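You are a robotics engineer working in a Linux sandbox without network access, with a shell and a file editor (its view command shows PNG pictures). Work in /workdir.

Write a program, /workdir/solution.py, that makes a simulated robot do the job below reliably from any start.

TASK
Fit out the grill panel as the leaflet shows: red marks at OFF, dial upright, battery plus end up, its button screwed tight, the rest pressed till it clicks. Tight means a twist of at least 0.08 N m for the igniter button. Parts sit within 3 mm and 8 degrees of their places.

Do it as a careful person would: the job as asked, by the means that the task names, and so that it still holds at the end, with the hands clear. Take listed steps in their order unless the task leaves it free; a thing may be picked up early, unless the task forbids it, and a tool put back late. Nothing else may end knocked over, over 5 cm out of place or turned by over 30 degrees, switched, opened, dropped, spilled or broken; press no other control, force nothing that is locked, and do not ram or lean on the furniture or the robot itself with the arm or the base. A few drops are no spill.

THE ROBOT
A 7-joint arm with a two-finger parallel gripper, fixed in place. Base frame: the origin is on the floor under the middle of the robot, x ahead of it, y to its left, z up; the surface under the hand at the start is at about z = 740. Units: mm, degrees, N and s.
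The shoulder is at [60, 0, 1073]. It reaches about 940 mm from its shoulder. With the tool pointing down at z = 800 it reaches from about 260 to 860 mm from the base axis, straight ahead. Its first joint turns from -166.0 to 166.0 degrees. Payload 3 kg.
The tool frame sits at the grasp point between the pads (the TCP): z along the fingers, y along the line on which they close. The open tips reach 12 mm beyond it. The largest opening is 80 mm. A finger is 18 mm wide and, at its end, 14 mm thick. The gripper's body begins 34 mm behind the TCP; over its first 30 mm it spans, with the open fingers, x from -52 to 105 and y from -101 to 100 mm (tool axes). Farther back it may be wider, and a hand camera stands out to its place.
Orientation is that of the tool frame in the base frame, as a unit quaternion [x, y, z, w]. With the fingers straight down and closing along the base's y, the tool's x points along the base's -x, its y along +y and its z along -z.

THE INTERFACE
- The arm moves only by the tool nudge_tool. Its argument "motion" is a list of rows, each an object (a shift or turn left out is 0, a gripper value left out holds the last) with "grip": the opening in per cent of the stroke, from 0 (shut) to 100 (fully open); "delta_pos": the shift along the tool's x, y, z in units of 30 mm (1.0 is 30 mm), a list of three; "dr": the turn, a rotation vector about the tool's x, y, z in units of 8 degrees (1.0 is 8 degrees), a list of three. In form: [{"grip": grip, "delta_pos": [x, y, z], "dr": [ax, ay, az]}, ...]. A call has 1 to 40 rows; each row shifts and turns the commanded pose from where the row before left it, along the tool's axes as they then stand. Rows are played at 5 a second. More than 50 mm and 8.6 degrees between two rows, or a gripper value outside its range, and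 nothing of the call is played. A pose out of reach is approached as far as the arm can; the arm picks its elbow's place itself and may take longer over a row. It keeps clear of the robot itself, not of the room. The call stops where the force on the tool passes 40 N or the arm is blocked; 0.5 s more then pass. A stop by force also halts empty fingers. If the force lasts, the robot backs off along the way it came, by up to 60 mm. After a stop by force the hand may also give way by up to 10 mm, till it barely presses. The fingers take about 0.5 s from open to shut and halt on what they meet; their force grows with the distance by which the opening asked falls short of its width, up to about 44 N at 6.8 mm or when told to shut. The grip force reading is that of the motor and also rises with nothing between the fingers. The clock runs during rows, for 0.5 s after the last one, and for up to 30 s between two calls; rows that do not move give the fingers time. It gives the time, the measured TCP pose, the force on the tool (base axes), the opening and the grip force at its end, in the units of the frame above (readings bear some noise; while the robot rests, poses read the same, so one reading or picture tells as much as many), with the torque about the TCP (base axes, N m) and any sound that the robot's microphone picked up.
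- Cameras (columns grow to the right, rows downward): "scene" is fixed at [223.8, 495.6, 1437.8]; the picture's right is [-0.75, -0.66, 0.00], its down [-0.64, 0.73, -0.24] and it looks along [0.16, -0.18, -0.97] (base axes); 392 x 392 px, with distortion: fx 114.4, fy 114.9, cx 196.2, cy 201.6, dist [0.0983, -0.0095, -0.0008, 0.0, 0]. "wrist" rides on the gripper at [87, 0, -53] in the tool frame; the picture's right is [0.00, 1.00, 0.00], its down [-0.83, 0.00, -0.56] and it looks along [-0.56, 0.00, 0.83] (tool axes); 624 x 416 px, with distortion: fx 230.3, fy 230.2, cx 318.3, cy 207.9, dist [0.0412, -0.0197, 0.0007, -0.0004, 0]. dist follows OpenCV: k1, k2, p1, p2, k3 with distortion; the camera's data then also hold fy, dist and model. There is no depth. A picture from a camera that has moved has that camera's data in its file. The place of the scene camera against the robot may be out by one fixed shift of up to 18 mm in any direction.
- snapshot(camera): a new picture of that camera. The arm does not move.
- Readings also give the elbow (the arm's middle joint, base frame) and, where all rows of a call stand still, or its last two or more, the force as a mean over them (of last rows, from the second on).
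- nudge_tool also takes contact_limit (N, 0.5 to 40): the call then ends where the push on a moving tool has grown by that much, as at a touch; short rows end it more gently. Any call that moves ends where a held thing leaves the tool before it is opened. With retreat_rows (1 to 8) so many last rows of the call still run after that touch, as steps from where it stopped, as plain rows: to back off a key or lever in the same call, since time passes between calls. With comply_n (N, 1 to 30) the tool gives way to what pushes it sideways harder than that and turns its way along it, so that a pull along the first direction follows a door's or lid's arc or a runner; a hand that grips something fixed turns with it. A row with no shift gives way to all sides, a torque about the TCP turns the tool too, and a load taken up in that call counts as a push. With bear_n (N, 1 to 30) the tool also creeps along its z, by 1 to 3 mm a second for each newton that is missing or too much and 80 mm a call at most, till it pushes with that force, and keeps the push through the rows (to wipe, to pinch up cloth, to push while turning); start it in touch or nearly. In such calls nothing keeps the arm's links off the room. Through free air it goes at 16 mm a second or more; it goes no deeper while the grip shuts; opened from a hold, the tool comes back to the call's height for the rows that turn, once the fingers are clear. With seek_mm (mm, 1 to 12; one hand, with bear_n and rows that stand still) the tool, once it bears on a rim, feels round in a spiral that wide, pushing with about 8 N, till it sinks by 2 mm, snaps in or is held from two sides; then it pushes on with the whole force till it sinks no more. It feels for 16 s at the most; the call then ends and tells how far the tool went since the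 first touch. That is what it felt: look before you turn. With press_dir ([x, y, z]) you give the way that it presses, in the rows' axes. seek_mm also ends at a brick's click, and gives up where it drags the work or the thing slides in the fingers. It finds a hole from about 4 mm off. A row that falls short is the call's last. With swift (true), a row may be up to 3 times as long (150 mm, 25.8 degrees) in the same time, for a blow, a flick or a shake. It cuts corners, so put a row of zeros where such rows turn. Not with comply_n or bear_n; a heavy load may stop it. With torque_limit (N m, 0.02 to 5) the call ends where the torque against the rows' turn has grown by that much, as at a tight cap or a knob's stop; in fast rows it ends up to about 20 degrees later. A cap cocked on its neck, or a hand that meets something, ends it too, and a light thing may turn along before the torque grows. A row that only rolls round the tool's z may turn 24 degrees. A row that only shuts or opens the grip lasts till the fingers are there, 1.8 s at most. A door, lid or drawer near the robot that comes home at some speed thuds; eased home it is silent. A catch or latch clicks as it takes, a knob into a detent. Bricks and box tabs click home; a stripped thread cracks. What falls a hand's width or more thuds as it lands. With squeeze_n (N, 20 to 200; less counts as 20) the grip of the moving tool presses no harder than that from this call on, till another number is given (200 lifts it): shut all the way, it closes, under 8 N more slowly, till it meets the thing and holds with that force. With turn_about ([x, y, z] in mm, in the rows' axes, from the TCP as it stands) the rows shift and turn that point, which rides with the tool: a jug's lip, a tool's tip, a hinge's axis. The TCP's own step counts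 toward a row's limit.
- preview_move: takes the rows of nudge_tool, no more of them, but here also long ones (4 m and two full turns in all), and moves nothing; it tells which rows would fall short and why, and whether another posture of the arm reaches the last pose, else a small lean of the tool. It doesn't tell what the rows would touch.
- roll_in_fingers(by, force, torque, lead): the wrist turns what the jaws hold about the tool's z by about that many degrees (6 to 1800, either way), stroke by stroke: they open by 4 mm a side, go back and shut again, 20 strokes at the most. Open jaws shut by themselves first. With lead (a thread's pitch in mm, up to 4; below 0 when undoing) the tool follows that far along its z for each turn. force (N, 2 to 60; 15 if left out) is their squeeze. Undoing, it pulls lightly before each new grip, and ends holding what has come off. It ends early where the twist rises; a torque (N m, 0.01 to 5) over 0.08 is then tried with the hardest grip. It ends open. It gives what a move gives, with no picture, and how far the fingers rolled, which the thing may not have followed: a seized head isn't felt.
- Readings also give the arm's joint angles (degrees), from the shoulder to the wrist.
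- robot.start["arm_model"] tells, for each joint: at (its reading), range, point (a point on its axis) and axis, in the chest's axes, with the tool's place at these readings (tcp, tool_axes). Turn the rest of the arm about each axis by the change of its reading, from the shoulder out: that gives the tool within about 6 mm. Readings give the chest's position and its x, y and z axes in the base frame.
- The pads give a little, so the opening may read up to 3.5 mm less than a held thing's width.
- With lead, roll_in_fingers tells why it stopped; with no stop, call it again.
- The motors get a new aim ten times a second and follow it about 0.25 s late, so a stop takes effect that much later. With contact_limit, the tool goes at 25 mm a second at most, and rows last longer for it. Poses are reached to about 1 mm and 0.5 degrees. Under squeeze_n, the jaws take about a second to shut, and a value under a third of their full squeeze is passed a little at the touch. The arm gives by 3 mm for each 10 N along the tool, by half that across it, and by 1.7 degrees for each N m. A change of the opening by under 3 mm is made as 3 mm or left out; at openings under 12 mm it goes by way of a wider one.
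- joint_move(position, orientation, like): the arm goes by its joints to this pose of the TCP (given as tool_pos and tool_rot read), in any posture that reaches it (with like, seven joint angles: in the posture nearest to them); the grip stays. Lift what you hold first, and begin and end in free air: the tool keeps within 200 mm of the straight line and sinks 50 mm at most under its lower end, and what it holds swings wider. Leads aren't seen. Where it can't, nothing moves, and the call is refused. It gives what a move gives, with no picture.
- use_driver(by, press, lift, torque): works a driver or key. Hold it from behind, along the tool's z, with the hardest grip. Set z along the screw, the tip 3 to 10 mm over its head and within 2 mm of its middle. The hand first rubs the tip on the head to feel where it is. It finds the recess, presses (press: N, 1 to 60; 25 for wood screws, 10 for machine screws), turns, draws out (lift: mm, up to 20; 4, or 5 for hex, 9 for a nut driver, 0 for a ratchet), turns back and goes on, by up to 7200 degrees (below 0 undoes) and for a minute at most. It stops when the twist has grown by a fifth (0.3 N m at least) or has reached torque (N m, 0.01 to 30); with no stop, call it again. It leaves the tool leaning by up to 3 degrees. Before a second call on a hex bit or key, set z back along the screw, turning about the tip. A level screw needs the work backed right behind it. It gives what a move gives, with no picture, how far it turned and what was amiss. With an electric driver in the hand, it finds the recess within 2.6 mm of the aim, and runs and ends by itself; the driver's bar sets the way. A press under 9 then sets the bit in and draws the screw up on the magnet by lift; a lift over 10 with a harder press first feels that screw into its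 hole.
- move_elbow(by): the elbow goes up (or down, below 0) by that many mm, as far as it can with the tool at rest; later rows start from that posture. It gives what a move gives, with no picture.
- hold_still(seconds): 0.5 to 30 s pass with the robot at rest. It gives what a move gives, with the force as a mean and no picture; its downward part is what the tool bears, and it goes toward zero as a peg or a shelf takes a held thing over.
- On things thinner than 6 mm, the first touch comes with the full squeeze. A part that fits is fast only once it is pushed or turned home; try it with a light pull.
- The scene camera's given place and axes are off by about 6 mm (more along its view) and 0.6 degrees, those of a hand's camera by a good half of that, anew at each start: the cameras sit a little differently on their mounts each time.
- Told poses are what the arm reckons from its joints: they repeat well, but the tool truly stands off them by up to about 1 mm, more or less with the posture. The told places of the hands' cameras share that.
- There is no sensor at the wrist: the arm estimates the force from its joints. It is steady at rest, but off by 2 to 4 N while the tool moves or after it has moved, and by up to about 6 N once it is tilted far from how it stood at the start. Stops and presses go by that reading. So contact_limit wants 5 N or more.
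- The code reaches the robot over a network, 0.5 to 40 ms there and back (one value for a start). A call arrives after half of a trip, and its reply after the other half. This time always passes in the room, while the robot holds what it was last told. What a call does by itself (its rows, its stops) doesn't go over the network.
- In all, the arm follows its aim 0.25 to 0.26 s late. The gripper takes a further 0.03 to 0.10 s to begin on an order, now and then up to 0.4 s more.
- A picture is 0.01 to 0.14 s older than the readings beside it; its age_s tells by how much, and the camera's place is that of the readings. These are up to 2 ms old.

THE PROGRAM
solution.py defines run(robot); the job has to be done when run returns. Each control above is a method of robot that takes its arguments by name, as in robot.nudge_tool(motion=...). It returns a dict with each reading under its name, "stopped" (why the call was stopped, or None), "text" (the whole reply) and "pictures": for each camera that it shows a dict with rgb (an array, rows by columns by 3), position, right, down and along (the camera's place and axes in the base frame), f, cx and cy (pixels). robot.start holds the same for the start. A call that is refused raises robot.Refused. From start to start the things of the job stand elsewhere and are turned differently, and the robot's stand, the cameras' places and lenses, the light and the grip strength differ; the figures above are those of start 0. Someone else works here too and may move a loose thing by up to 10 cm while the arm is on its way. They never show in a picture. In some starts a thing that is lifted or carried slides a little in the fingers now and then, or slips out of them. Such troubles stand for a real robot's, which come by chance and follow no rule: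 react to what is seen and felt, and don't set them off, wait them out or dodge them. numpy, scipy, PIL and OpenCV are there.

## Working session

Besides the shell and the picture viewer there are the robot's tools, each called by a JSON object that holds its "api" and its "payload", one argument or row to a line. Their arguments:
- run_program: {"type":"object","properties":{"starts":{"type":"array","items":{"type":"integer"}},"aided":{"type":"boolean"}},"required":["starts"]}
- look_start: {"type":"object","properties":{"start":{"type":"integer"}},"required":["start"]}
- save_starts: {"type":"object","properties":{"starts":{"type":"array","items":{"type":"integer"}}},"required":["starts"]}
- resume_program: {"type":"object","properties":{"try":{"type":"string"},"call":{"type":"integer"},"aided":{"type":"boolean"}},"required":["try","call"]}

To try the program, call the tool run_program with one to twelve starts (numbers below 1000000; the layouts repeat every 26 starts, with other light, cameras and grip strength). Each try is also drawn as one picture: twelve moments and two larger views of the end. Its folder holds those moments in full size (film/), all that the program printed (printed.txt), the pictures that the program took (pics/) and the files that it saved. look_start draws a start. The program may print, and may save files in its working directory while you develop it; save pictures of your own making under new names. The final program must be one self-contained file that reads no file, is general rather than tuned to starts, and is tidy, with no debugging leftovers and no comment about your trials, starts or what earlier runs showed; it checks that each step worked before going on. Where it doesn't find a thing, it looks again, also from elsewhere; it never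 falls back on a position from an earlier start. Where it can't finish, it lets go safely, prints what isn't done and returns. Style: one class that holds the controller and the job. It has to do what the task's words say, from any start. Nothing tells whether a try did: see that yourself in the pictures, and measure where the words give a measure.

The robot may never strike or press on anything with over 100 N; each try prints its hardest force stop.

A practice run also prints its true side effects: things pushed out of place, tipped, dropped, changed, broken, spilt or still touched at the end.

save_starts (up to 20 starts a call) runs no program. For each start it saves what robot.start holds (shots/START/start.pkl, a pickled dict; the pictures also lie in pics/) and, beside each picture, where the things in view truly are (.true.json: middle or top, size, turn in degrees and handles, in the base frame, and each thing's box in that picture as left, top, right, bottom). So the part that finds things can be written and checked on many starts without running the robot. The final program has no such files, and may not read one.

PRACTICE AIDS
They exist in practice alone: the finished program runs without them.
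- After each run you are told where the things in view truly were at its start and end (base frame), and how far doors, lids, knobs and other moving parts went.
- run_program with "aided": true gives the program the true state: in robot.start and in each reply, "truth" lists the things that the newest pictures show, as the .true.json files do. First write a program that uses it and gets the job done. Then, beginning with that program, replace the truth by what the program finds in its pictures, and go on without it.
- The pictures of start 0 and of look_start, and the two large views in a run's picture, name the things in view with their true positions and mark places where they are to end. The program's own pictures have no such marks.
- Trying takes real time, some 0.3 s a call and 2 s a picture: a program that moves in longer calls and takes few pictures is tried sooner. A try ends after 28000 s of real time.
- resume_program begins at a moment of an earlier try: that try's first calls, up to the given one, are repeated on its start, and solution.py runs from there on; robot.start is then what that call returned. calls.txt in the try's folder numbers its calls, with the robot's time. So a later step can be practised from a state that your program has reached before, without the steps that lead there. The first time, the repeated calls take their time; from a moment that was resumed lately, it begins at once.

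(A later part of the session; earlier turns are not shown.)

```bash
cd /workdir && cat src/a_models.py src/a_parts.py
```

```text
def finger_shape(width, side):
    """One finger, drawn out along the tool's x; its outline is in (-z, y) of the tool."""
    def piece(points, half, colour):
        points = np.array(points, float) + [0, width / 2]
        return prism(points if side > 0 else points[::-1] * [1, -1], -half, half, colour)

    return [piece([(-9.4, 9.3), (6.2, 9.3), (6.2, 14.2), (-9.4, 14.2)], 8.8, FINGER),
            piece([(6.2, 7.3), (21, 16.5), (21, 25.5), (6.2, 15.2)], 10.4, FINGER),
            piece([(21, 11.5), (45, 11.5), (45, 25.5), (21, 25.5)], 10.4, FINGER),
            piece([(-9.4, 0), (6.2, 0), (6.2, 2), (-9.4, 2)], 8.8, FLANK),
            piece([(-9.4, 2), (6.2, 2), (6.2, 9.3), (-9.4, 9.3)], 8.8, BLACK)]


PANEL_SIZE = (449.2, 119.0, 55.0)
VALVES = (-100.0, -20.0, 60.0)
STEM_HEIGHT = 24.0
DIAL_HOLE = -175.0
IGNITER_HOLE = 130.0
ROCKER_HOLES = {"red rocker": (190.0, -28.0), "blue rocker": (190.0, 28.0)}
PANEL = ([prism(divided(oblong(*PANEL_SIZE[:2]), 10), -PANEL_SIZE[2], 0, FLANK, STEEL),
          prism(ring(4.8, DIAL_HOLE, corners=16), 0, 0, BLACK),
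          prism(oblong(23.0, 23.0, IGNITER_HOLE), 0, 0, CUT)]
         + [prism(oblong(19.7, 27.3, *hole), 0, 0, CUT) for hole in ROCKER_HOLES.values()]
         + [prism(oblong(31.6, 24.2, x), 0, 0, CUT) for x in VALVES]
         + [prism(ring(3.75, x, corners=16), 0, STEM_HEIGHT, YELLOW) for x in VALVES])

SHINY = (METAL, CUT, FINGER)
EDGE_TRUST = 1.0 - np.eye(16)
for pair, trust in {(METAL, TABLE): 0.4, (METAL, BLACK): 0.3, (METAL, WHITE): 0.3, (FLANK, TABLE): 0.0,
                    (FLANK, BLACK): 0.0, (FLANK, FINGER): 0.0, (YELLOW, CUT): 0.0, (FINGER, TABLE): 0.0,
                    (RIBS, METAL): 0.3, (RIBS, BLACK): 0.3, (RIBS, FLANK): 0.0}.items():
    EDGE_TRUST[pair] = EDGE_TRUST[pair[::-1]] = trust

JOINT_MARGINS = np.array([[5, -5], [5, -5], [5, -5], [27, -4], [5, -5], [6, -6], [7, -7]], float)
PALM_EDGE = (21.5, 0.0, -33.5)
MOUNT = shift(87.9, 1.15, -53.4)
MOUNT[:3, :3] = np.array([[0, 1, 0], [-0.8290, 0, -0.5592], [-0.5592, 0, 0.8290]]).T
MOUNT[:3, :3] = Rotation.from_matrix(MOUNT[:3, :3]).as_matrix()


def downward(bearing, lean=0.0):
    """Fingers down with the camera behind them, seen along bearing; a lean swings them ahead."""
    return turn(z=bearing) @ turn(y=180 - lean)

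COLOURS = {TABLE: (135, 102, 78), BLACK: (45, 45, 48), RED: (200, 45, 40), BLUE: (35, 65, 160),
           YELLOW: (190, 150, 50), WHITE: (210, 210, 212), WOOD: (150, 105, 55), STEEL: (170, 175, 185),
           FLANK: (90, 75, 62), RIBS: (55, 55, 58)}


def block(pose, xs, ys, zs, rounded=False):
    """A box, or a cylinder about z, that spans these ranges of the frame pose."""
    ranges = np.array([xs, ys, zs], float)
    return pose @ shift(ranges.mean(1)), (ranges[:, 1] - ranges[:, 0]) / 2, rounded


def rod(start, end, radius):
    pose = shift(start)
    pose[:3, :3] = Rotation.align_vectors([end - start], [UP])[0].as_matrix()
    return block(pose, (-radius, radius), (-radius, radius), (0, np.linalg.norm(end - start)), True)


def hand_blocks(tool, width):
    half = width / 2
    blocks = [block(tool, (-27, 27), (-106, 106), (-72, -33.5)),
              block(tool, (-36, 36), (-106, 106), (-130, -72)),
              block(tool, (-55, 0), (-23, 23), (-88, -43)),
              block(tool @ shift(87, 0, -53) @ turn(y=-34), (-14, 9.5), (-20, 20), (-30, 4)),
              block(tool, (20, 95), (-10, 10), (-100, -58)),
              block(tool, (-28, 28), (-105, 80), (-170, -105)),
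              block(tool, (-52, 52), (-52, 52), (-275, -100), True)]
    for side in (1, -1):
        blocks += [block(tool, (-9, 9), sorted([side * half, side * (half + 14)]), (-6, 12)),
                   block(tool, (-11, 11), sorted([side * (half + 7), side * (half + 21)]), (-14, -3)),
                   block(tool, (-12, 12), sorted([side * (half + 10), side * (half + 26)]), (-34, -12))]
    return blocks


def clearances(these, those):
    """A lower bound on the distance from each of these blocks to each of those."""
    (pose_a, half_a, round_a), (pose_b, half_b, round_b) = (map(np.array, zip(*b)) for b in (these, those))
    count = (len(these), len(those))
    axes_a = np.broadcast_to(pose_a[:, None, :3, :3].swapaxes(2, 3), count + (3, 3))
    axes_b = np.broadcast_to(pose_b[None, :, :3, :3].swapaxes(2, 3), count + (3, 3))
    between = (pose_b[None, :, :3, 3] - pose_a[:, None, :3, 3])[:, :, None]
    corner = np.clip(between @ axes_a.swapaxes(2, 3), -half_a[:, None, None], half_a[:, None, None]) @ axes_a
    ways = np.concatenate([axes_a, axes_b, between - corner,
                           np.cross(axes_a[:, :, :, None], axes_b[:, :, None]).reshape(count + (9, 3)),
                           np.cross(axes_b[:, :, 2:], np.cross(between - corner, axes_b[:, :, 2:])),
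                           np.cross(axes_a[:, :, 2:], np.cross(between, axes_a[:, :, 2:]))], 2)
    valid = np.linalg.norm(ways, axis=-1) > 1e-3
    ways = unit(ways)
    apart = np.abs((ways * between).sum(-1))
    for axes, half, rounded in ((axes_a, half_a[:, None, None], round_a[:, None, None]),
                                (axes_b, half_b[None, :, None], round_b[None, :, None])):
        spans = np.abs(ways @ axes.swapaxes(2, 3)) * half
        apart -= spans[..., 2] + np.where(rounded, np.hypot(spans[..., 0], spans[..., 1]), spans[..., 0] + spans[..., 1])
    return np.where(valid, apart, -1e3).max(-1)



CALIBRATION_LOOKS = (((0, 0, 0), 250, ((0, 72), (0, 62), (0, 54))),
                     ((-90, 0, 0), 160, ((-80, 62), (-60, 62), (-40, 62))),
                     ((-20, 0, 0), 210, ((180, 75), (160, 80), (-160, 80), (140, 75), (-140, 75))),
                     ((130, 0, 0), 160, ((80, 62), (60, 62), (40, 62))),
                     ((20, 0, 0), 165, ((0, 66), (0, 56))))


class Failure(Exception):
    """A step did not work."""


def polar(radius, degrees):
    return radius * np.cos(np.radians(degrees)), radius * np.sin(np.radians(degrees))


def rocker_shape(colour):
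    return [prism(oblong(18.5, 25.4), 0.5, 18.1, BLACK), prism(bevelled(23.8, 30.7, 1.4), 18.1, 21, BLACK),
            prism(bevelled(18.0, 24.9, 1.6), 21, 29.7, colour)]


SHAPES = {
    "bezel": [prism(oblong(30, 22.6), 0, 5, BLACK), prism(ring(27.5), 5, 15, BLACK),
              prism([(0, 18.2), (7, 26.4), (-7, 26.4)], 15.3, 15.3, RED)]
    + [prism(ring(size, *polar(23.5, a), corners=12), 15.3, 15.3, WHITE)
       for size, a in ((3.0, 170), (2.5, 205), (2.0, 240), (1.5, 270))],
    "knob": [prism(ring(18.8), 0.2, 1.8, METAL), prism(ring(19.35), 1.8, 25.5, RIBS), prism(ring(18.9), 25.5, 26, METAL),
             prism(ring(17.0), 26, 28.1, METAL, STEEL), prism(oblong(4.25, 16.5, 0, 8.7), 28.3, 28.3, RED)],
    "thermometer": [prism(ring(2.0, corners=10), 0, 22, STEEL), prism(ring(4.0, corners=12), 22, 32.8, STEEL),
                    prism(ring(24.85), 32.8, 44.4, METAL), prism(ring(22.9), 44.4, 46, METAL, WHITE)]
    + band(16.7, 20.4, 120, 215, 46.3, BLUE) + band(16.7, 20.4, 35, 120, 46.3, YELLOW)
    + band(16.7, 20.4, -35, 35, 46.3, RED),
    "housing": [prism(bevelled(21.45, 21.45, 0.95), 0.5, 36.15, BLACK), prism(ring(15.8), 36.15, 39.8, BLACK),
                prism(ring(9.95), 39.8, 51.8, BLACK)],
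    "battery": [prism(ring(7.0, corners=16), 0.7, 34.1, BLUE), prism(ring(7.0, corners=16), 34.1, 48.9, WHITE),
                prism(ring(2.65, corners=12), 48.9, 50.5, METAL)],
    "button": [prism(ring(14.3), 0.7, 20.6, BLACK), prism(ring(11.4), 20.6, 22.4, RED),
               prism(ring(10.75), 22.4, 24.6, RED), prism(ring(4.0, corners=12), 24.6, 27, RED)],
    "red rocker": rocker_shape(RED),
    "blue rocker": rocker_shape(BLUE),
    "block": [prism(oblong(140, 50), 0, 38, WOOD)]
    + [prism(ring(size, x, corners=16), 38, 38, BLACK) for size, x in ((7.5, 40), (5, -30))]}

HEIGHTS = {kind: max(solid.high for solid in shape) for kind, shape in SHAPES.items()}
COUNTS = {kind: 3 if kind in ("bezel", "knob") else 1 for kind in SHAPES}
BATTERY_FOOT = 20.0

# The ways a thing can lie: its tilt, its possible spins about its own axis, and the turn
# about the vertical after which it looks the same.
ROLLING = tuple(range(0, 360, 60))
RESTS = {"bezel": ((0, (0,), 360), (90, ROLLING, 360), (180, (0,), 180)),
         "knob": ((0, (0,), 360), (90, (0, 120, 240), 360), (180, (0,), 1)),
         "thermometer": ((0, (0,), 360), (54, ROLLING, 360), (90, ROLLING, 360), (180, (0,), 1)),
         "housing": ((0, (0,), 90), (83, (0,), 360), (180, (0,), 90)),
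         "battery": ((0, (0,), 1), (90, (0,), 360)),
         "button": ((0, (0,), 1), (90, (0,), 360), (180, (0,), 1)),
         "red rocker": ((0, (0,), 180), (81, (0,), 360), (82, (90,), 360), (180, (0,), 180)),
         "block": ((0, (0,), 360),)}
RESTS["blue rocker"] = RESTS["red rocker"]


def corners_of(kind):
    return np.vstack([np.zeros(3)] + [solid.corners for solid in SHAPES[kind]])


def span_of(kind, direction):
    return np.ptp(corners_of(kind) @ direction)


def resting(kind, tilt, spin=0.0):
    """The pose of a thing that lies on z = 0 with its middle over the origin."""
    pose = turn(y=-tilt) @ turn(z=spin) @ shift(0, 0, -HEIGHTS[kind] / 2)
    return shift(0, 0, -apply(pose, corners_of(kind))[:, 2].min()) @ pose


def middle_of(thing):
    return apply(thing.pose, [0, 0, HEIGHTS[thing.kind] / 2])


def blocks_of(kind, pose):
    return [block(pose, *zip(solid.corners.min(0), solid.corners.max(0)), len(solid.outline) > 8)
            for solid in SHAPES[kind] if solid.high > solid.low]


# What stands round the panel, on the table under its middle: pose and ranges of each box.
FURNITURE = ([(shift(-495, 315, 0) @ turn(z=4), (-182, 182), (-112, 112), (0, 81)),
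              (shift(525, 325, 0) @ turn(z=-3), (-172, 172), (-122, 122), (0, 71)),
              (shift(5, 165, 0) @ turn(x=54), (-213, 213), (0, 332), (-60, 4)),
              (np.eye(4), (-215, 225), (175, 400), (0, 15)), (np.eye(4), (-215, 225), (260, 400), (0, 130)),
              (np.eye(4), (-900, 900), (450, 500), (0, 400))]
             + [(shift(x, 0, 0), (-23, 23), (-92, 92), (0, 9)) for x in (-164, 164)])
WORK_AREA = ((-660, 660), (-330, 440))
SAFE_AREA = ((-580, 580), (-265, 330))

# Each colour as a mixture of (share, means, spreads) in warmth, greenness and brightness,
# all as log ratios to the table round about.
PALE = (1.0, (-0.47, -0.02, 0.45), (0.12, 0.05, 0.33))
MIRRORED_SKY = ((1.0, (-0.72, -0.11, 0.0), (0.13, 0.06, 0.3)),)
TONES = {TABLE: ((0.7, (0, 0, 0), (0.055, 0.04, 0.17)), (0.15, (0, -0.01, -0.4), (0.08, 0.05, 0.25)),
                 (0.05, (-0.14, -0.02, -0.55), (0.06, 0.04, 0.15)), (0.1, (0.1, 0.02, 0.4), (0.12, 0.04, 0.25))),
         BLACK: ((0.7, (-0.44, -0.03, -0.55), (0.11, 0.05, 0.33)), (0.3, (-0.2, -0.02, -1.0), (0.12, 0.06, 0.35))),
         RIBS: ((1.0, (-0.12, -0.02, -0.9), (0.16, 0.06, 0.35)),),
         RED: ((0.55, (0.72, -0.98, -0.1), (0.25, 0.25, 0.4)), (0.25, (0.2, -0.55, 0), (0.25, 0.16, 0.5)),
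               (0.2, (-0.15, -0.3, 0.2), (0.18, 0.09, 0.4))),
         BLUE: ((0.6, (-1.3, -0.26, -0.3), (0.3, 0.15, 0.45)), (0.4, (-0.85, -0.12, -0.7), (0.2, 0.09, 0.4))),
         YELLOW: ((1.0, (0.3, 0.48, 0), (0.22, 0.15, 0.5)),),
         WHITE: (PALE,), STEEL: (PALE,),
         METAL: ((0.5, (-0.42, -0.02, 0.2), (0.16, 0.05, 0.45)), (0.5, (-0.02, 0, -0.2), (0.11, 0.05, 0.25))),
         WOOD: ((1.0, (0.26, 0.14, 0), (0.09, 0.05, 0.33)),)}


# How a part is held. From above: the heights of the TCP on it, the best first. From the side:
# the height of the pads' middle. For both, the widths across its x and y; a round part has one.
GRIPS = {"bezel": Record(above=(20.5, 23), above_widths=(55,), side=11, side_widths=(55,)),
         "knob": Record(above=(21, 26, 30), above_widths=(38,), side=16, side_widths=(38,)),
         "thermometer": Record(above=(47,), above_widths=(50,), side=40, side_widths=(50,)),
         "housing": Record(above=(53.5,), above_widths=(20,), side=22, side_widths=(22, 22)),
         "battery": Record(above=(51,), above_widths=(14,), side=45, side_widths=(14,)),
         "button": Record(above=(19, 23, 26), above_widths=(28,), side=13, side_widths=(28,)),
         "red rocker": Record(above=(34.5,), above_widths=(18, 25), side=19.5, side_widths=(24, 31))}
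GRIPS["blue rocker"] = GRIPS["red rocker"]
UPSIDE_DOWN_GRIPS = {"bezel": Record(side=6.5, side_widths=(55,)),
                     **dict.fromkeys(ROCKER_HOLES, Record(side=4.5, side_widths=(18.5, 25.4)))}
STANDOFF = 50.0
TIP = 12.7
LOW_FLIGHT = 35.0


def seat_of(home, rim, yaws, left=None, caught=4.0, hidden=0.0, push=30, clicks=True, lean=0):
    """How a part sits in the panel.

    The levels of its lower end at home, where it would meet a rim and where the hand leaves it; how
    near that the seat has caught it; the level below which it is hidden; the turns that are right;
    the hardest push that it is given; how far the hand may lean on it.
    """
    return Record(home=home, rim=rim, yaws=yaws, left=home if left is None else left, caught=caught,
                  hidden=hidden, push=push, clicks=clicks, lean=lean)


SEATS = {"bezel": seat_of(-5.0, 0.0, (0,), caught=2.5, push=23, clicks=False),
         "knob": seat_of(10.0, STEM_HEIGHT, (0,)),
         "thermometer": seat_of(-31.0, 0.0, (0,), caught=15.0, lean=36),
         "housing": seat_of(-35.0, 0.0, (0, 90, 180, 270)),
         "battery": seat_of(-30.0, 17.0, range(0, 360, 30), left=-18.0, hidden=17.0, clicks=False, lean=50),
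         "button": seat_of(5.5, 17.0, range(0, 360, 30), left=11.5, caught=2.5, push=23, clicks=False),
         "red rocker": seat_of(-17.2, 0.0, (0, 180))}
SEATS["blue rocker"] = SEATS["red rocker"]
STEPS = ([(kind, (x, 0.0)) for kind in ("bezel", "knob") for x in VALVES] + [("thermometer", (DIAL_HOLE, 0.0))]
         + [(kind, (IGNITER_HOLE, 0.0)) for kind in ("housing", "battery", "button")] + list(ROCKER_HOLES.items()))
THREAD_PITCH = 2.0
TIGHT = 0.2
FLUSH = 1.4
STRAIGHT = 5.0
TRIES = 16

# Where the table is looked over from: spots in the panel's frame, and ways to look at them.
FROM_BEHIND = [(180, 90), (160, 90), (-160, 90), (135, 90), (-135, 90), (0, 80), (0, 70), (0, 60)]
FROM_FRONT = [(0, 80), (0, 68)] + FROM_BEHIND
FROM_MIDDLE = [[(side * bearing, steepness) for steepness in (70, 58, 48) for bearing in (70, 45, 100, 20)]
               for side in (-1, 1)]
SURVEYS = ([((370, 20), 350, FROM_BEHIND), ((300, -170), 350, FROM_FRONT), ((0, -100), 350, FROM_BEHIND),
            ((-300, -170), 350, FROM_FRONT), ((-370, 20), 350, FROM_BEHIND)],
           [((-420, -150), 300, FROM_MIDDLE[1]), ((-380, 130), 300, FROM_MIDDLE[1]), ((-130, -190), 300, FROM_MIDDLE[0]),
            ((-100, 90), 260, FROM_FRONT), ((100, 90), 260, FROM_FRONT), ((130, -190), 300, FROM_MIDDLE[1]),
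            ((380, 130), 300, FROM_MIDDLE[0]), ((420, -150), 300, FROM_MIDDLE[0])])
CLOSE_LOOKS = [(0, 80), (0, 68), (30, 72), (-30, 72), (70, 62), (-70, 62), (110, 62), (-110, 62), (45, 55), (-45, 55),
               (180, 80), (150, 68), (-150, 68), (0, 56), (60, 80), (-60, 80), (25, 46), (-25, 46), (0, 44)]

FINGER_BLOCKS = slice(7, 13)
HAND_MARGINS = np.array([3.0] * 7 + [0.5, 1.0, 2.0] * 2)[:, None]


def shape_above(kind, level):
    """The shape of a part, less what is hidden below this level of its own."""
    return [prism(solid.outline, max(solid.low, level), solid.high, solid.side, solid.top)
            for solid in SHAPES[kind] if solid.high > level + 0.1]


FITTED_SHAPES = {kind: shape_above(kind, seat.hidden - seat.home) for kind, seat in SEATS.items()}
BATTERY_IN_BLOCK = shape_above("battery", HEIGHTS["block"] - BATTERY_FOOT)
```

```bash
cd /workdir && cat src/b_motion.py src/b_travel.py src/c_vision.py
```

```text
class GrillPanelFitter:
    """The controller of the arm, its sight and the job."""

    def __init__(self, robot):
        self.robot = robot
        self.reply = robot.start
        self.mount_error = np.eye(4)
        self.table_z = 740.0
        self.panel = None
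        self.furniture = []
        self.things = []
        self.gone = []
        self.fitted = []
        self.held = None
        self.dropped = None
        self.placed = None
        self.clicked = False
        self.unclear = []
        self.mishaps = []
        self.strays = set()
        self.dragged_from = []
        model = robot.start["arm_model"]
        chest = np.array(robot.start["chest position"], float)
        home = shift(np.array(model["tcp"]) + chest)
        home[:3, :3] = Rotation.from_matrix(np.array(model["tool_axes"]).T).as_matrix()
        self.arm = Record(at=np.array(model["at"], float), limits=np.array(model["range"], float),
                          points=np.array(model["point"]) + chest, axes=unit(model["axis"]), home=home)
        self.shoulder = self.arm.points[0]

    # ------------------------------------------------------------ readings

    @property
    def tool(self):
        pose = shift(self.reply["tool_pos"])
        pose[:3, :3] = Rotation.from_quat(self.reply["tool_rot"]).as_matrix()
        return pose

    @property
    def joints(self):
        return np.array(self.reply["joint angles"], float)

    @property
    def width(self):
        return float(self.reply["grip_width"])

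    def call(self, name, **arguments):
        """Use one of the robot's controls, note what is heard, and watch the hold on the part."""
        try:
            self.reply = getattr(self.robot, name)(**arguments)
        except self.robot.Refused as refusal:
            raise Failure(f"a move was refused: {refusal}") from refusal
        self.clicked |= any(line.startswith("heard") and "snap" in line for line in self.reply["text"].splitlines())
        if self.held is not None and "left the tool" in (self.reply["stopped"] or ""):
            self.reply = self.robot.hold_still(seconds=0.8)
        if self.held is not None and self.width < max(self.held.width - 5, 1.2):
            kind, self.held.width = self.held.kind, self.width
            if self.width < 1.2:
                self.dropped, self.held = Record(kind=kind, pose=self.tool @ self.held.pose), None
            raise Failure(f"the {kind} slipped in the fingers")
        return self.reply

    def look(self, camera="wrist"):
        picture = self.robot.snapshot(camera=camera)["pictures"][camera]
        return self.make_view(picture, camera == "wrist")

    # ---------------------------------------------------------- kinematics

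    def forward(self, joints):
        """The tool's pose, and a point and the direction of each joint's axis."""
        pose, points, axes = np.eye(4), [], []
        for point, axis, by in zip(self.arm.points, self.arm.axes, np.radians(joints - self.arm.at)):
            points.append(apply(pose, point))
            axes.append(pose[:3, :3] @ axis)
            step = np.eye(4)
            step[:3, :3] = cv2.Rodrigues(axis * by)[0]
            step[:3, 3] = point - step[:3, :3] @ point
            pose = pose @ step
        return pose @ self.arm.home, np.array(points), np.array(axes)

    def solve(self, target, seed):
        """Joint angles near the seed that reach the target, or None."""
        low, high = (self.arm.limits + JOINT_MARGINS).T
        joints = np.clip(seed, low, high)
        for step in range(40):
            pose, points, axes = self.forward(joints)
            error = np.r_[(target[:3, 3] - pose[:3, 3]) / 300,
                          cv2.Rodrigues(target[:3, :3] @ pose[:3, :3].T)[0].ravel()]
            size = np.linalg.norm(error)
            if size < 1e-3 and step > 5:
                return joints
            if step == 20 and size > 0.08:
                return None
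            jacobian = np.vstack([np.cross(axes, pose[:3, 3] - points).T / 300, axes.T])
            inverse = jacobian.T @ np.linalg.inv(jacobian @ jacobian.T + (1e-4 + 0.02 * size) * np.eye(6))
            ease = (np.maximum(low + 20 - joints, 0) - np.maximum(joints - high + 20, 0)) * 0.5
            ease[2] -= 0.15 * joints[2]
            change = np.degrees(inverse @ error) + (ease - inverse @ (jacobian @ ease)) * (step < 14)
            joints = np.clip(joints + change * min(1, 25 / max(np.abs(change).max(), 1e-9)), low, high)
        return None

    def postures(self, target):
        """Postures with the elbow up that reach the target; near the shoulder the wrist swings aside."""
        reach = np.linalg.norm(apply(target, [0, 0, -207]) - self.shoulder)
        if reach > 800:
            return
        bearing = heading(target[:3, 3] - self.shoulder)
        roll = bearing - heading(np.cross(target[:3, 1], UP))
        side = (turn(z=-bearing) @ target)[1, 2]
        seeds = [(bearing - swivel - 20 * side, 25, swivel, 110, 60 * side, 50, roll) for swivel in (0, 35, -35)]
        aside = [(bearing + swing / 6, 15, 0, 155, swing, 10, roll - 0.85 * swing) for swing in (80, -80)]
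        for seed in aside + seeds if reach < 350 else seeds + aside if reach < 400 else seeds:
            joints = self.solve(target, np.r_[seed[:6], wrap(seed[6] + 45) - 45])
            if joints is not None and abs(joints[2]) < 70 and abs(joints[4]) < 150 and joints[1] > -45:
                yield joints

    def posture(self, target):
        return next(self.postures(target), None)

    def strain(self, joints):
        """How awkward a posture is: 0 when easy, about 1 when near a limit."""
        low, high = (self.arm.limits + JOINT_MARGINS).T
        near = np.maximum(1 - np.minimum(joints - low, high - joints) / 20, 0)
        return float((near ** 2).sum() + (joints[2] / 90) ** 2 + (joints[4] / 130) ** 2)

    def go_by_joints(self, target, joints):
        self.call("joint_move", position=target[:3, 3].tolist(), like=joints.tolist(),
                  orientation=Rotation.from_matrix(target[:3, :3]).as_quat().tolist())
        if gap(self.tool, target)[0] > 10:
            raise Failure(f"the hand did not get to its place: {self.reply['stopped']}")

    @staticmethod
    def rows_between(start, end, step):
        """Rows for a straight move of the tool."""
        move = inv(start) @ end
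        way, spin = move[:3, 3], turn_of(move)
        count = max(1, int(np.ceil(max(np.linalg.norm(way) / step, np.linalg.norm(spin) / 6.5))))
        return [{"delta_pos": (turn(*(spin * k / count))[:3, :3].T @ way / count / 30).tolist(),
                 "dr": (spin / count / 8).tolist()} for k in range(count)]

    def glide(self, target, step=30.0, via=(), **options):
        """Move to the target in straight lines; True if nothing stopped the move."""
        poses = [self.tool, *via, target]
        rows = [row for start, end in zip(poses, poses[1:]) for row in self.rows_between(start, end, step)]
        for first in range(0, len(rows), 40):
            if self.call("nudge_tool", motion=rows[first:first + 40], **options)["stopped"]:
                return False
        return True

    def close_in(self, target, way, distances, contact_limit):
        """Near the target in stages, from the side way; each takes out the error left by the last."""
        return all(self.glide(shift(way * distance) @ target, 4.0, contact_limit=contact_limit) for distance in distances)

    def bear(self, force, rows=6, **options):
        """Push straight down with this force."""
        self.call("nudge_tool", motion=[{}] * rows, bear_n=force, press_dir=(-self.tool[2, :3]).tolist(), **options)

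    def open_to(self, width):
        self.call("nudge_tool", motion=[{"grip": float(np.clip(width / 0.8, 0, 100))}])

    # ------------------------------------------------------ keeping clear

    def arm_blocks(self, joints):
        _, points, axes = self.forward(joints)
        return [rod(points[3], points[5], 85),
                rod(points[5] - 70 * axes[5], points[5] + 70 * axes[5], 62),
                rod(points[5] - 135 * axes[5], points[5] + 135 * axes[5], 45),
                rod(points[1], points[3], 80)]

    def room(self, tool, obstacles, width=None, joints=None, load=()):
        """The least clearance of the hand, the arm and the load (blocks in the tool's frame)."""
        blocks = hand_blocks(tool, self.width if width is None else width)
        blocks += [(tool @ pose, half, rounded) for pose, half, rounded in load]
        if joints is not None:
            blocks += self.arm_blocks(joints)
        return float(clearances(blocks, obstacles).min())

    def sweep_is_clear(self, start, end, obstacles, load):
        """Whether the straight way between two postures keeps well off everything."""
        count = int(np.abs(end - start).max() / 4) + 3
        for share in np.linspace(0, 1, count):
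            joints = start + (end - start) * share
            wanted = 12 + min(25 * min(share, 1 - share) * count / 4, 13)
            if self.room(self.forward(joints)[0], obstacles, joints=joints, load=load) < wanted:
                return False
        return True

    def stations(self, tool, joints, obstacles, load):
        """Poses in free air, with their postures, from which a straight move reaches the tool's pose."""
        inward = unit((self.shoulder - tool[:3, 3]) * [1, 1, 0])
        floor = min(self.room(tool, obstacles, load=load), 3.0) - 1.5
        found = []
        for way in (UP, -tool[:3, 2], unit(UP + inward)):
            posture = joints
            for length in (0, 15, 30, 50, 70, 100, 130, 160):
                pose = shift(way * length) @ tool
                posture = self.solve(pose, posture) if length else posture
                if posture is None or np.abs(posture - joints).max() > 50:
                    break
                clear = self.room(pose, obstacles, joints=posture, load=load)
                if clear < floor and length:
                    break
                clear = min(clear, self.room(pose, [self.layer(LOW_FLIGHT)], load=load))
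                if clear > 13 and length in (0, 30, 70, 100, 160) and (length or not found):
                    found.append((length, pose, posture))
        return sorted(found, key=lambda station: station[0])

    def travel(self, target, joints=None):
        """Bring the tool to a pose near the work, round all that is known to be in the way."""
        joints = self.posture(target) if joints is None else joints
        if joints is None:
            raise Failure("a pose is out of reach")
        obstacles, load = self.obstacles(), self.load()
        ends = self.stations(target, joints, obstacles, load)
        for _ in range(4 if ends else 0):
            starts = self.stations(self.tool, self.joints, obstacles, load)
            pairs = sorted(((a, b) for a in starts for b in ends), key=lambda pair: pair[0][0] + pair[1][0])
            for detour in (False, True):
                for (rise, first, start), (descent, last, end) in pairs:
                    way = [start] + [self.tucked(q) for q in (start, end) if detour] + [end]
                    if all(self.sweep_is_clear(a, b, obstacles + [self.layer(LOW_FLIGHT)], load) for a, b in zip(way, way[1:])):
                        if rise:
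                            self.move(first)
                        self.sweep(way, last)
                        if descent:
                            self.move(target)
                        return
            self.back_off()
        raise Failure("no clear way to a pose")

    def low_way(self, target, spin):
        """Poses toward a target, with this turn about the vertical, each just high enough to pass over what lies there."""
        obstacles, load, start = self.obstacles() + [self.layer(18)], self.load(), self.tool
        lean = turn_of(inv(start) @ turn(z=-spin) @ target)
        count = int(max(gap(start, target)[0] / 20, (abs(spin) + np.linalg.norm(lean)) / 6)) + 2
        poses = []
        for share in np.linspace(0, 1, count):
            pose = turn(z=spin * share) @ start @ turn(*lean * share)
            pose[:3, 3] = *(start + (target - start) * share)[:2, 3], min(start[2, 3], target[2, 3])
            while self.room(pose, obstacles, load=load) < 12:
                pose[2, 3] += 6
            poses.append(pose)
        needed = np.array([pose[2, 3] for pose in poses])
        needed[[0, -1]] = np.maximum(needed[[0, -1]], [start[2, 3], target[2, 3]])
        for k, pose in enumerate(poses):
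            pose[2, 3] = (needed - 15 * np.maximum(np.abs(np.arange(count) - k) - 1, 0)).max()
        return poses

    def can_follow(self, poses):
        """Whether the arm can pass through these poses from its present posture, clear of everything."""
        joints, obstacles = self.joints, self.obstacles()
        for pose in poses:
            before, joints = joints, self.solve(pose, joints)
            if joints is None or np.abs(joints - before).max() > 40 or clearances(self.arm_blocks(joints), obstacles).min() < 8:
                return False
        return True

    def skim(self, target):
        """Take the load to a pose by a low way, so that it would not fall far; True if that worked."""
        spin = wrap(heading(target[:3, 1]) - heading(self.tool[:3, 1]))
        for way in (self.low_way(target, by) for by in (spin, spin - np.copysign(360, spin))):
            if self.can_follow(way + [target]):
                return self.glide(target, 26, way) and gap(self.tool, target)[0] < 5
        return False

    def back_off(self):
        """Rise a little, and toward the middle of the arm's reach if there is room."""
        outward = (self.tool[:3, 3] - self.shoulder) * [1, 1, 0]
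        rise = UP * np.clip(self.table_z + 300 - self.tool[2, 3], 0, 40)
        level = unit(outward) * np.clip(520 - np.linalg.norm(outward), -50, 50)
        target = max((shift(step) @ self.tool for step in (rise + level, rise)),
                     key=lambda tool: min(self.room(tool, self.obstacles(), load=self.load()), 15))
        self.glide(target, 5, contact_limit=20)

    @staticmethod
    def tucked(joints):
        """A posture with the hand high and near, on the same side."""
        return np.array([joints[0] + joints[2] * np.cos(np.radians(joints[1])), -5, 0, 140, 0, 45, joints[6]])

    def sweep(self, way, last):
        for start, end in zip(way, way[1:]):
            count = int(np.max(np.abs(end - start) / [50, 40, 60, 50, 70, 70, 170])) + 1
            for share in np.arange(1, count + 1) / count:
                joints = start + (end - start) * share
                self.go_by_joints(last if end is way[-1] and share == 1 else self.forward(joints)[0], joints)

    def move(self, target, step=25.0):
        if not self.glide(target, step):
            raise Failure("the hand was stopped on its way: " + self.reply["stopped"])

    def aim(self, point, distance, choices):
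        """A pose and posture from which the wrist camera has a free view of the point.

        The choices are pairs of the bearing of the view and its steepness, best first.
        """
        obstacles, load = self.obstacles(), self.load()
        for bearing, steepness in choices:
            tool = downward(bearing, 56 - steepness)
            tool = shift(point - apply(tool @ MOUNT, [0, 0, distance])) @ tool
            sight = rod(*apply(tool @ MOUNT, [[0, 0, 0], [0, 0, distance - 45]]), 8)
            if self.room(tool, obstacles, load=load) > 15 and clearances([sight], self.furniture).min() > 0:
                joints = self.posture(tool)
                if joints is not None and self.room(tool, obstacles, joints=joints, load=load) > 15:
                    return tool, joints
        return None

    def look_at(self, point, distance, choices):
        """A picture of the point, or None where the camera cannot get to see it."""
        aim = self.aim(point, distance, choices)
        if aim is None:
            return None
        try:
            self.travel(*aim)
        except Failure:
            return None
        return self.look()

    def layer(self, height):
        """The table and the air over it up to this height."""
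        return block(np.eye(4), (-2000, 2000), (-2000, 2000), (self.table_z - 1000, self.table_z + height))

    def obstacles(self, without=None):
        """Blocks for all that is known to be in the way, the table first."""
        return [self.layer(0)] + self.furniture + [b for thing in self.things + self.fitted if thing is not without
                                                   for b in blocks_of(thing.kind, thing.pose)]

    def load(self):
        return [] if self.held is None else blocks_of(self.held.kind, self.held.pose)

    # ------------------------------------------------------------- cameras

    def make_view(self, picture, wrist=True):
        told = np.eye(4)
        axes = np.array([picture["right"], picture["down"], picture["along"]], float).T
        told[:3, :3] = Rotation.from_matrix(axes).as_matrix()
        told[:3, 3] = picture["position"]
        lens = np.array([[picture["f"], 0, picture["cx"]],
                         [0, picture.get("fy", picture["f"]), picture["cy"]], [0, 0, 1.0]])
        return Record(rgb=np.asarray(picture["rgb"], np.float32), told=told, lens=lens, wrist=wrist,
                      dist=np.array(picture.get("dist", np.zeros(5)), float),
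                      tool=self.tool, width=self.width, odds=None)

    def camera(self, view):
        return view.told @ self.mount_error if view.wrist else view.told

    @staticmethod
    def project(view, points):
        """Pixels of points given in the camera's frame."""
        xy = points[..., :2] / np.maximum(points[..., 2:], 5.0)
        x, y = xy[..., 0], xy[..., 1]
        k1, k2, p1, p2, k3 = view.dist
        r2 = np.minimum(x * x + y * y, 3.5 if view.wrist else 7.0)
        gain = 1 + r2 * (k1 + r2 * (k2 + r2 * k3))
        u = x * gain + 2 * p1 * x * y + p2 * (r2 + 2 * x * x)
        v = y * gain + 2 * p2 * x * y + p1 * (r2 + 2 * y * y)
        return np.stack([u * view.lens[0, 0] + view.lens[0, 2], v * view.lens[1, 1] + view.lens[1, 2]], -1)

    def pixels(self, view, points):
        return self.project(view, apply(inv(self.camera(view)), points))

    def on_plane(self, view, pixels, z):
        """Where the rays through these pixels meet the level z."""
        flat = cv2.undistortPoints(np.asarray(pixels, float).reshape(-1, 1, 2), view.lens, view.dist)[:, 0]
        camera = self.camera(view)
        rays = np.c_[flat, np.ones(len(flat))] @ camera[:3, :3].T
        return camera[:3, 3] + rays * ((z - camera[2, 3]) / np.minimum(rays[:, 2:], -1e-3))

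    @staticmethod
    def sample(image, pixels):
        pixels = pixels.astype(np.float32)
        return cv2.remap(image, pixels[..., 0], pixels[..., 1], cv2.INTER_LINEAR, borderMode=cv2.BORDER_REPLICATE)

    def draw(self, view, canvas, solids, local, origin=(0, 0), scale=1, first=None):
        """Paint a body's colours; local is its pose in the camera's frame.

        With first, each solid's number (counted from there) goes into the bits above the colour.
        """
        eye = inv(local)[2, 3]
        depth = [max(s.low - eye, eye - s.high, 0) - 1e-3 * (s.low == s.high) for s in solids]
        pixels = self.project(view, apply(local, np.vstack([s.corners for s in solids])))
        pixels = np.rint(((pixels - origin + 0.5) * scale - 0.5) * 16).astype(np.int32)
        ends = np.cumsum([0] + [len(s.corners) for s in solids])
        for k in np.argsort(np.negative(depth), kind="stable"):
            solid, corners = solids[k], pixels[ends[k]:ends[k + 1]]
            number, half = 0 if first is None else (first + int(k)) * 16, len(solid.outline)
            if solid.low < solid.high:
                cv2.fillConvexPoly(canvas, cv2.convexHull(corners), number + solid.side, shift=4)
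                if eye < solid.low and solid.bottom != solid.side:
                    cv2.fillConvexPoly(canvas, corners[:half], number + solid.bottom, shift=4)
            if eye > solid.high and (solid.top != solid.side or solid.low == solid.high):
                cv2.fillConvexPoly(canvas, corners[half:], number + solid.top, shift=4)

    def fingers(self, view):
        """The fingers as bodies in the base frame, for a wrist picture."""
        if not view.wrist:
            return []
        return [(finger_shape(view.width, side), view.tool @ turn(y=90)) for side in (1, -1)]

    def screens(self, view, point):
        """The panel and its parts, if they may hide a point on the table beside it."""
        eye, spot = apply(inv(self.panel), [self.camera(view)[:3, 3], point])
        half = np.array(PANEL_SIZE[:2]) / 2
        beside = np.abs(spot[:2]) > half
        return self.mounted() if spot[2] < 0 and beside.any() and np.all((eye[:2] * np.sign(spot[:2]) < half)[beside]) else []

    def render(self, view, bodies, scale=1, numbered=False):
        """Colours of the bodies, each painted over those before it."""
        height, width = view.rgb.shape[:2]
        canvas = np.zeros((height * scale, width * scale), np.int32)
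        to_camera, count = inv(self.camera(view)), 1
        for solids, pose in bodies:
            self.draw(view, canvas, solids, to_camera @ pose, scale=scale, first=count if numbered else None)
            count += len(solids)
        return canvas

    # ------------------------------------------------------- fitting edges

    @staticmethod
    def outline(solid, eye, spacing):
        """Points and directions of the edges of a solid that stand out, seen from eye."""
        count = len(solid.outline)
        low, high = solid.corners[:count], solid.corners[count:]
        facing = np.einsum("ij,ij->i", solid.normals, eye[:2] - solid.outline) > 0
        if solid.low == solid.high:
            spans = [(high, np.roll(high, -1, 0), np.full(count, eye[2] > solid.high))]
        else:
            above, below = eye[2] > solid.high, eye[2] < solid.low
            spans = [(high, np.roll(high, -1, 0), (facing != above) | facing & (solid.top != solid.side)),
                     (low, np.roll(low, -1, 0), (facing != below) | facing & (solid.bottom != solid.side)),
                     (low, high, facing != np.roll(facing, 1))]
        start = np.vstack([a[seen] for a, _, seen in spans])
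        step = np.vstack([(b - a)[seen] for a, b, seen in spans])
        pieces = np.ceil(np.linalg.norm(step, axis=1) / spacing).astype(int)
        edge = np.repeat(np.arange(len(step)), pieces)
        share = (np.arange(len(edge)) - (np.cumsum(pieces) - pieces)[edge] + 0.5) / pieces[edge]
        return start[edge] + step[edge] * share[:, None], unit(step)[edge]

    def find_edges(self, view, body, behind, before, reach):
        """Match the visible edges of a body with edges in the picture, up to reach pixels away."""
        solids, pose = body
        local = inv(self.camera(view)) @ pose
        eye = inv(local)[:3, 3]
        canvas = self.render(view, behind + [body] + before, scale=2, numbered=True)
        spacing = 2.0 * np.linalg.norm(eye - solids[0].corners.mean(0)) / view.lens[0, 0]
        found = [self.outline(solid, eye, spacing) for solid in solids]
        number = 1 + sum(len(s) for s, _ in behind) + np.repeat(np.arange(len(found)), [len(p) for p, _ in found])
        points, along = (np.vstack(column) for column in zip(*found))
        at = self.project(view, apply(local, points))
        along = unit(self.project(view, apply(local, points + 0.1 * along)) - at)
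        across = np.c_[along[:, 1], -along[:, 0]]
        size = np.array(view.rgb.shape[1::-1])
        keep = np.all((at > reach + 3) & (at < size - reach - 4), 1) & (apply(local, points)[:, 2] > 30)
        points, number, at, along, across = (a[keep] for a in (points, number, at, along, across))
        left, right = (canvas[tuple(np.rint((at + side * across) * 2 + 0.5).astype(int).T[::-1])]
                       for side in (-1.1, 1.1))
        trust = EDGE_TRUST[left % 16, right % 16] * ((left // 16 == number) | (right // 16 == number))
        keep = trust > 0
        points, at, along, across, trust = (a[keep] for a in (points, at, along, across, trust))
        left, right, number = left[keep] % 16, right[keep] % 16, number[keep] - 1 - sum(len(s) for s, _ in behind)
        if not len(points):
            return Record(points=points, at=at, across=across, weight=trust, trust=trust, solid=number)

        steps = np.arange(-reach - 1, reach + 1.01, 0.5)
        line = at[:, None] + steps[:, None] * across[:, None]
        profile = sum(self.sample(view.rgb, line + d * along[:, None]) for d in (-1, 0, 1)) / 3
        slope = profile[:, 2:] - profile[:, :-2]
        strength = np.linalg.norm(slope, axis=2)
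        for a, b in set(zip(left, right)):
            if a not in SHINY and b not in SHINY:
                pair = (left == a) & (right == b)
                way = unit(self.usual_colour(view, b) - self.usual_colour(view, a))
                strength[pair] = slope[pair] @ way
        steps = steps[1:-1]
        best = 1 + np.argmax((strength * np.exp(-0.5 * (steps / reach) ** 2))[:, 1:-1], 1)
        a, b, c = (strength[np.arange(len(best)), best + d] for d in (-1, 0, 1))
        offset = steps[best] + 0.25 * np.clip((a - c) / np.minimum(a - 2 * b + c, -1e-6), -2, 2)
        contrast = b / (profile.mean((1, 2)) + 30)
        weight = trust * np.clip((contrast - 0.02) / 0.1, 0, 1) * (b >= 0.9 * np.maximum(a, c))
        return Record(points=points, at=at + offset[:, None] * across, across=across, weight=weight, trust=trust,
                      solid=number)

    def misfit(self, view, edges, local):
        """How far, in pixels, the matched edges lie from those of the body at this pose."""
        return np.einsum("ij,ij->i", self.project(view, apply(local, edges.points)) - edges.at, edges.across)

    @staticmethod
    def robust(misfit, weight, scale):
        return weight * np.sign(misfit) * scale * np.sqrt(np.log1p((misfit / scale) ** 2))

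    def fit_edges(self, views, solids, pose_of, spread, behind=(), before=(), reaches=(4, 2, 1.5)):
        """Fit pose_of(numbers) to the pictures; spread is how far each number may be from 0.

        Gives the pose and the share of the body's edges that were found in their place.
        """
        numbers, share = np.zeros(len(spread)), 0.0
        for reach in reaches:
            body = (solids, pose_of(numbers))
            matched = [(view, inv(self.camera(view)), self.find_edges(
                view, body, list(behind), self.screens(view, body[1][:3, 3]) + list(before) + self.fingers(view), reach))
                for view in views]

            def misfits(x):
                pose = pose_of(x)
                return np.concatenate([self.misfit(v, e, to_camera @ pose) for v, to_camera, e in matched])

            weight = np.concatenate([e.weight for _, _, e in matched])
            trust = np.concatenate([e.trust for _, _, e in matched])
            numbers = least_squares(lambda x: np.r_[self.robust(misfits(x), weight, reach / 3), x / spread],
                                    numbers, x_scale=spread, max_nfev=15).x
            share = (weight * (np.abs(misfits(numbers)) < 0.8)).sum() / max(trust.sum(), 10)
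        return Record(pose=pose_of(numbers), share=share)
```

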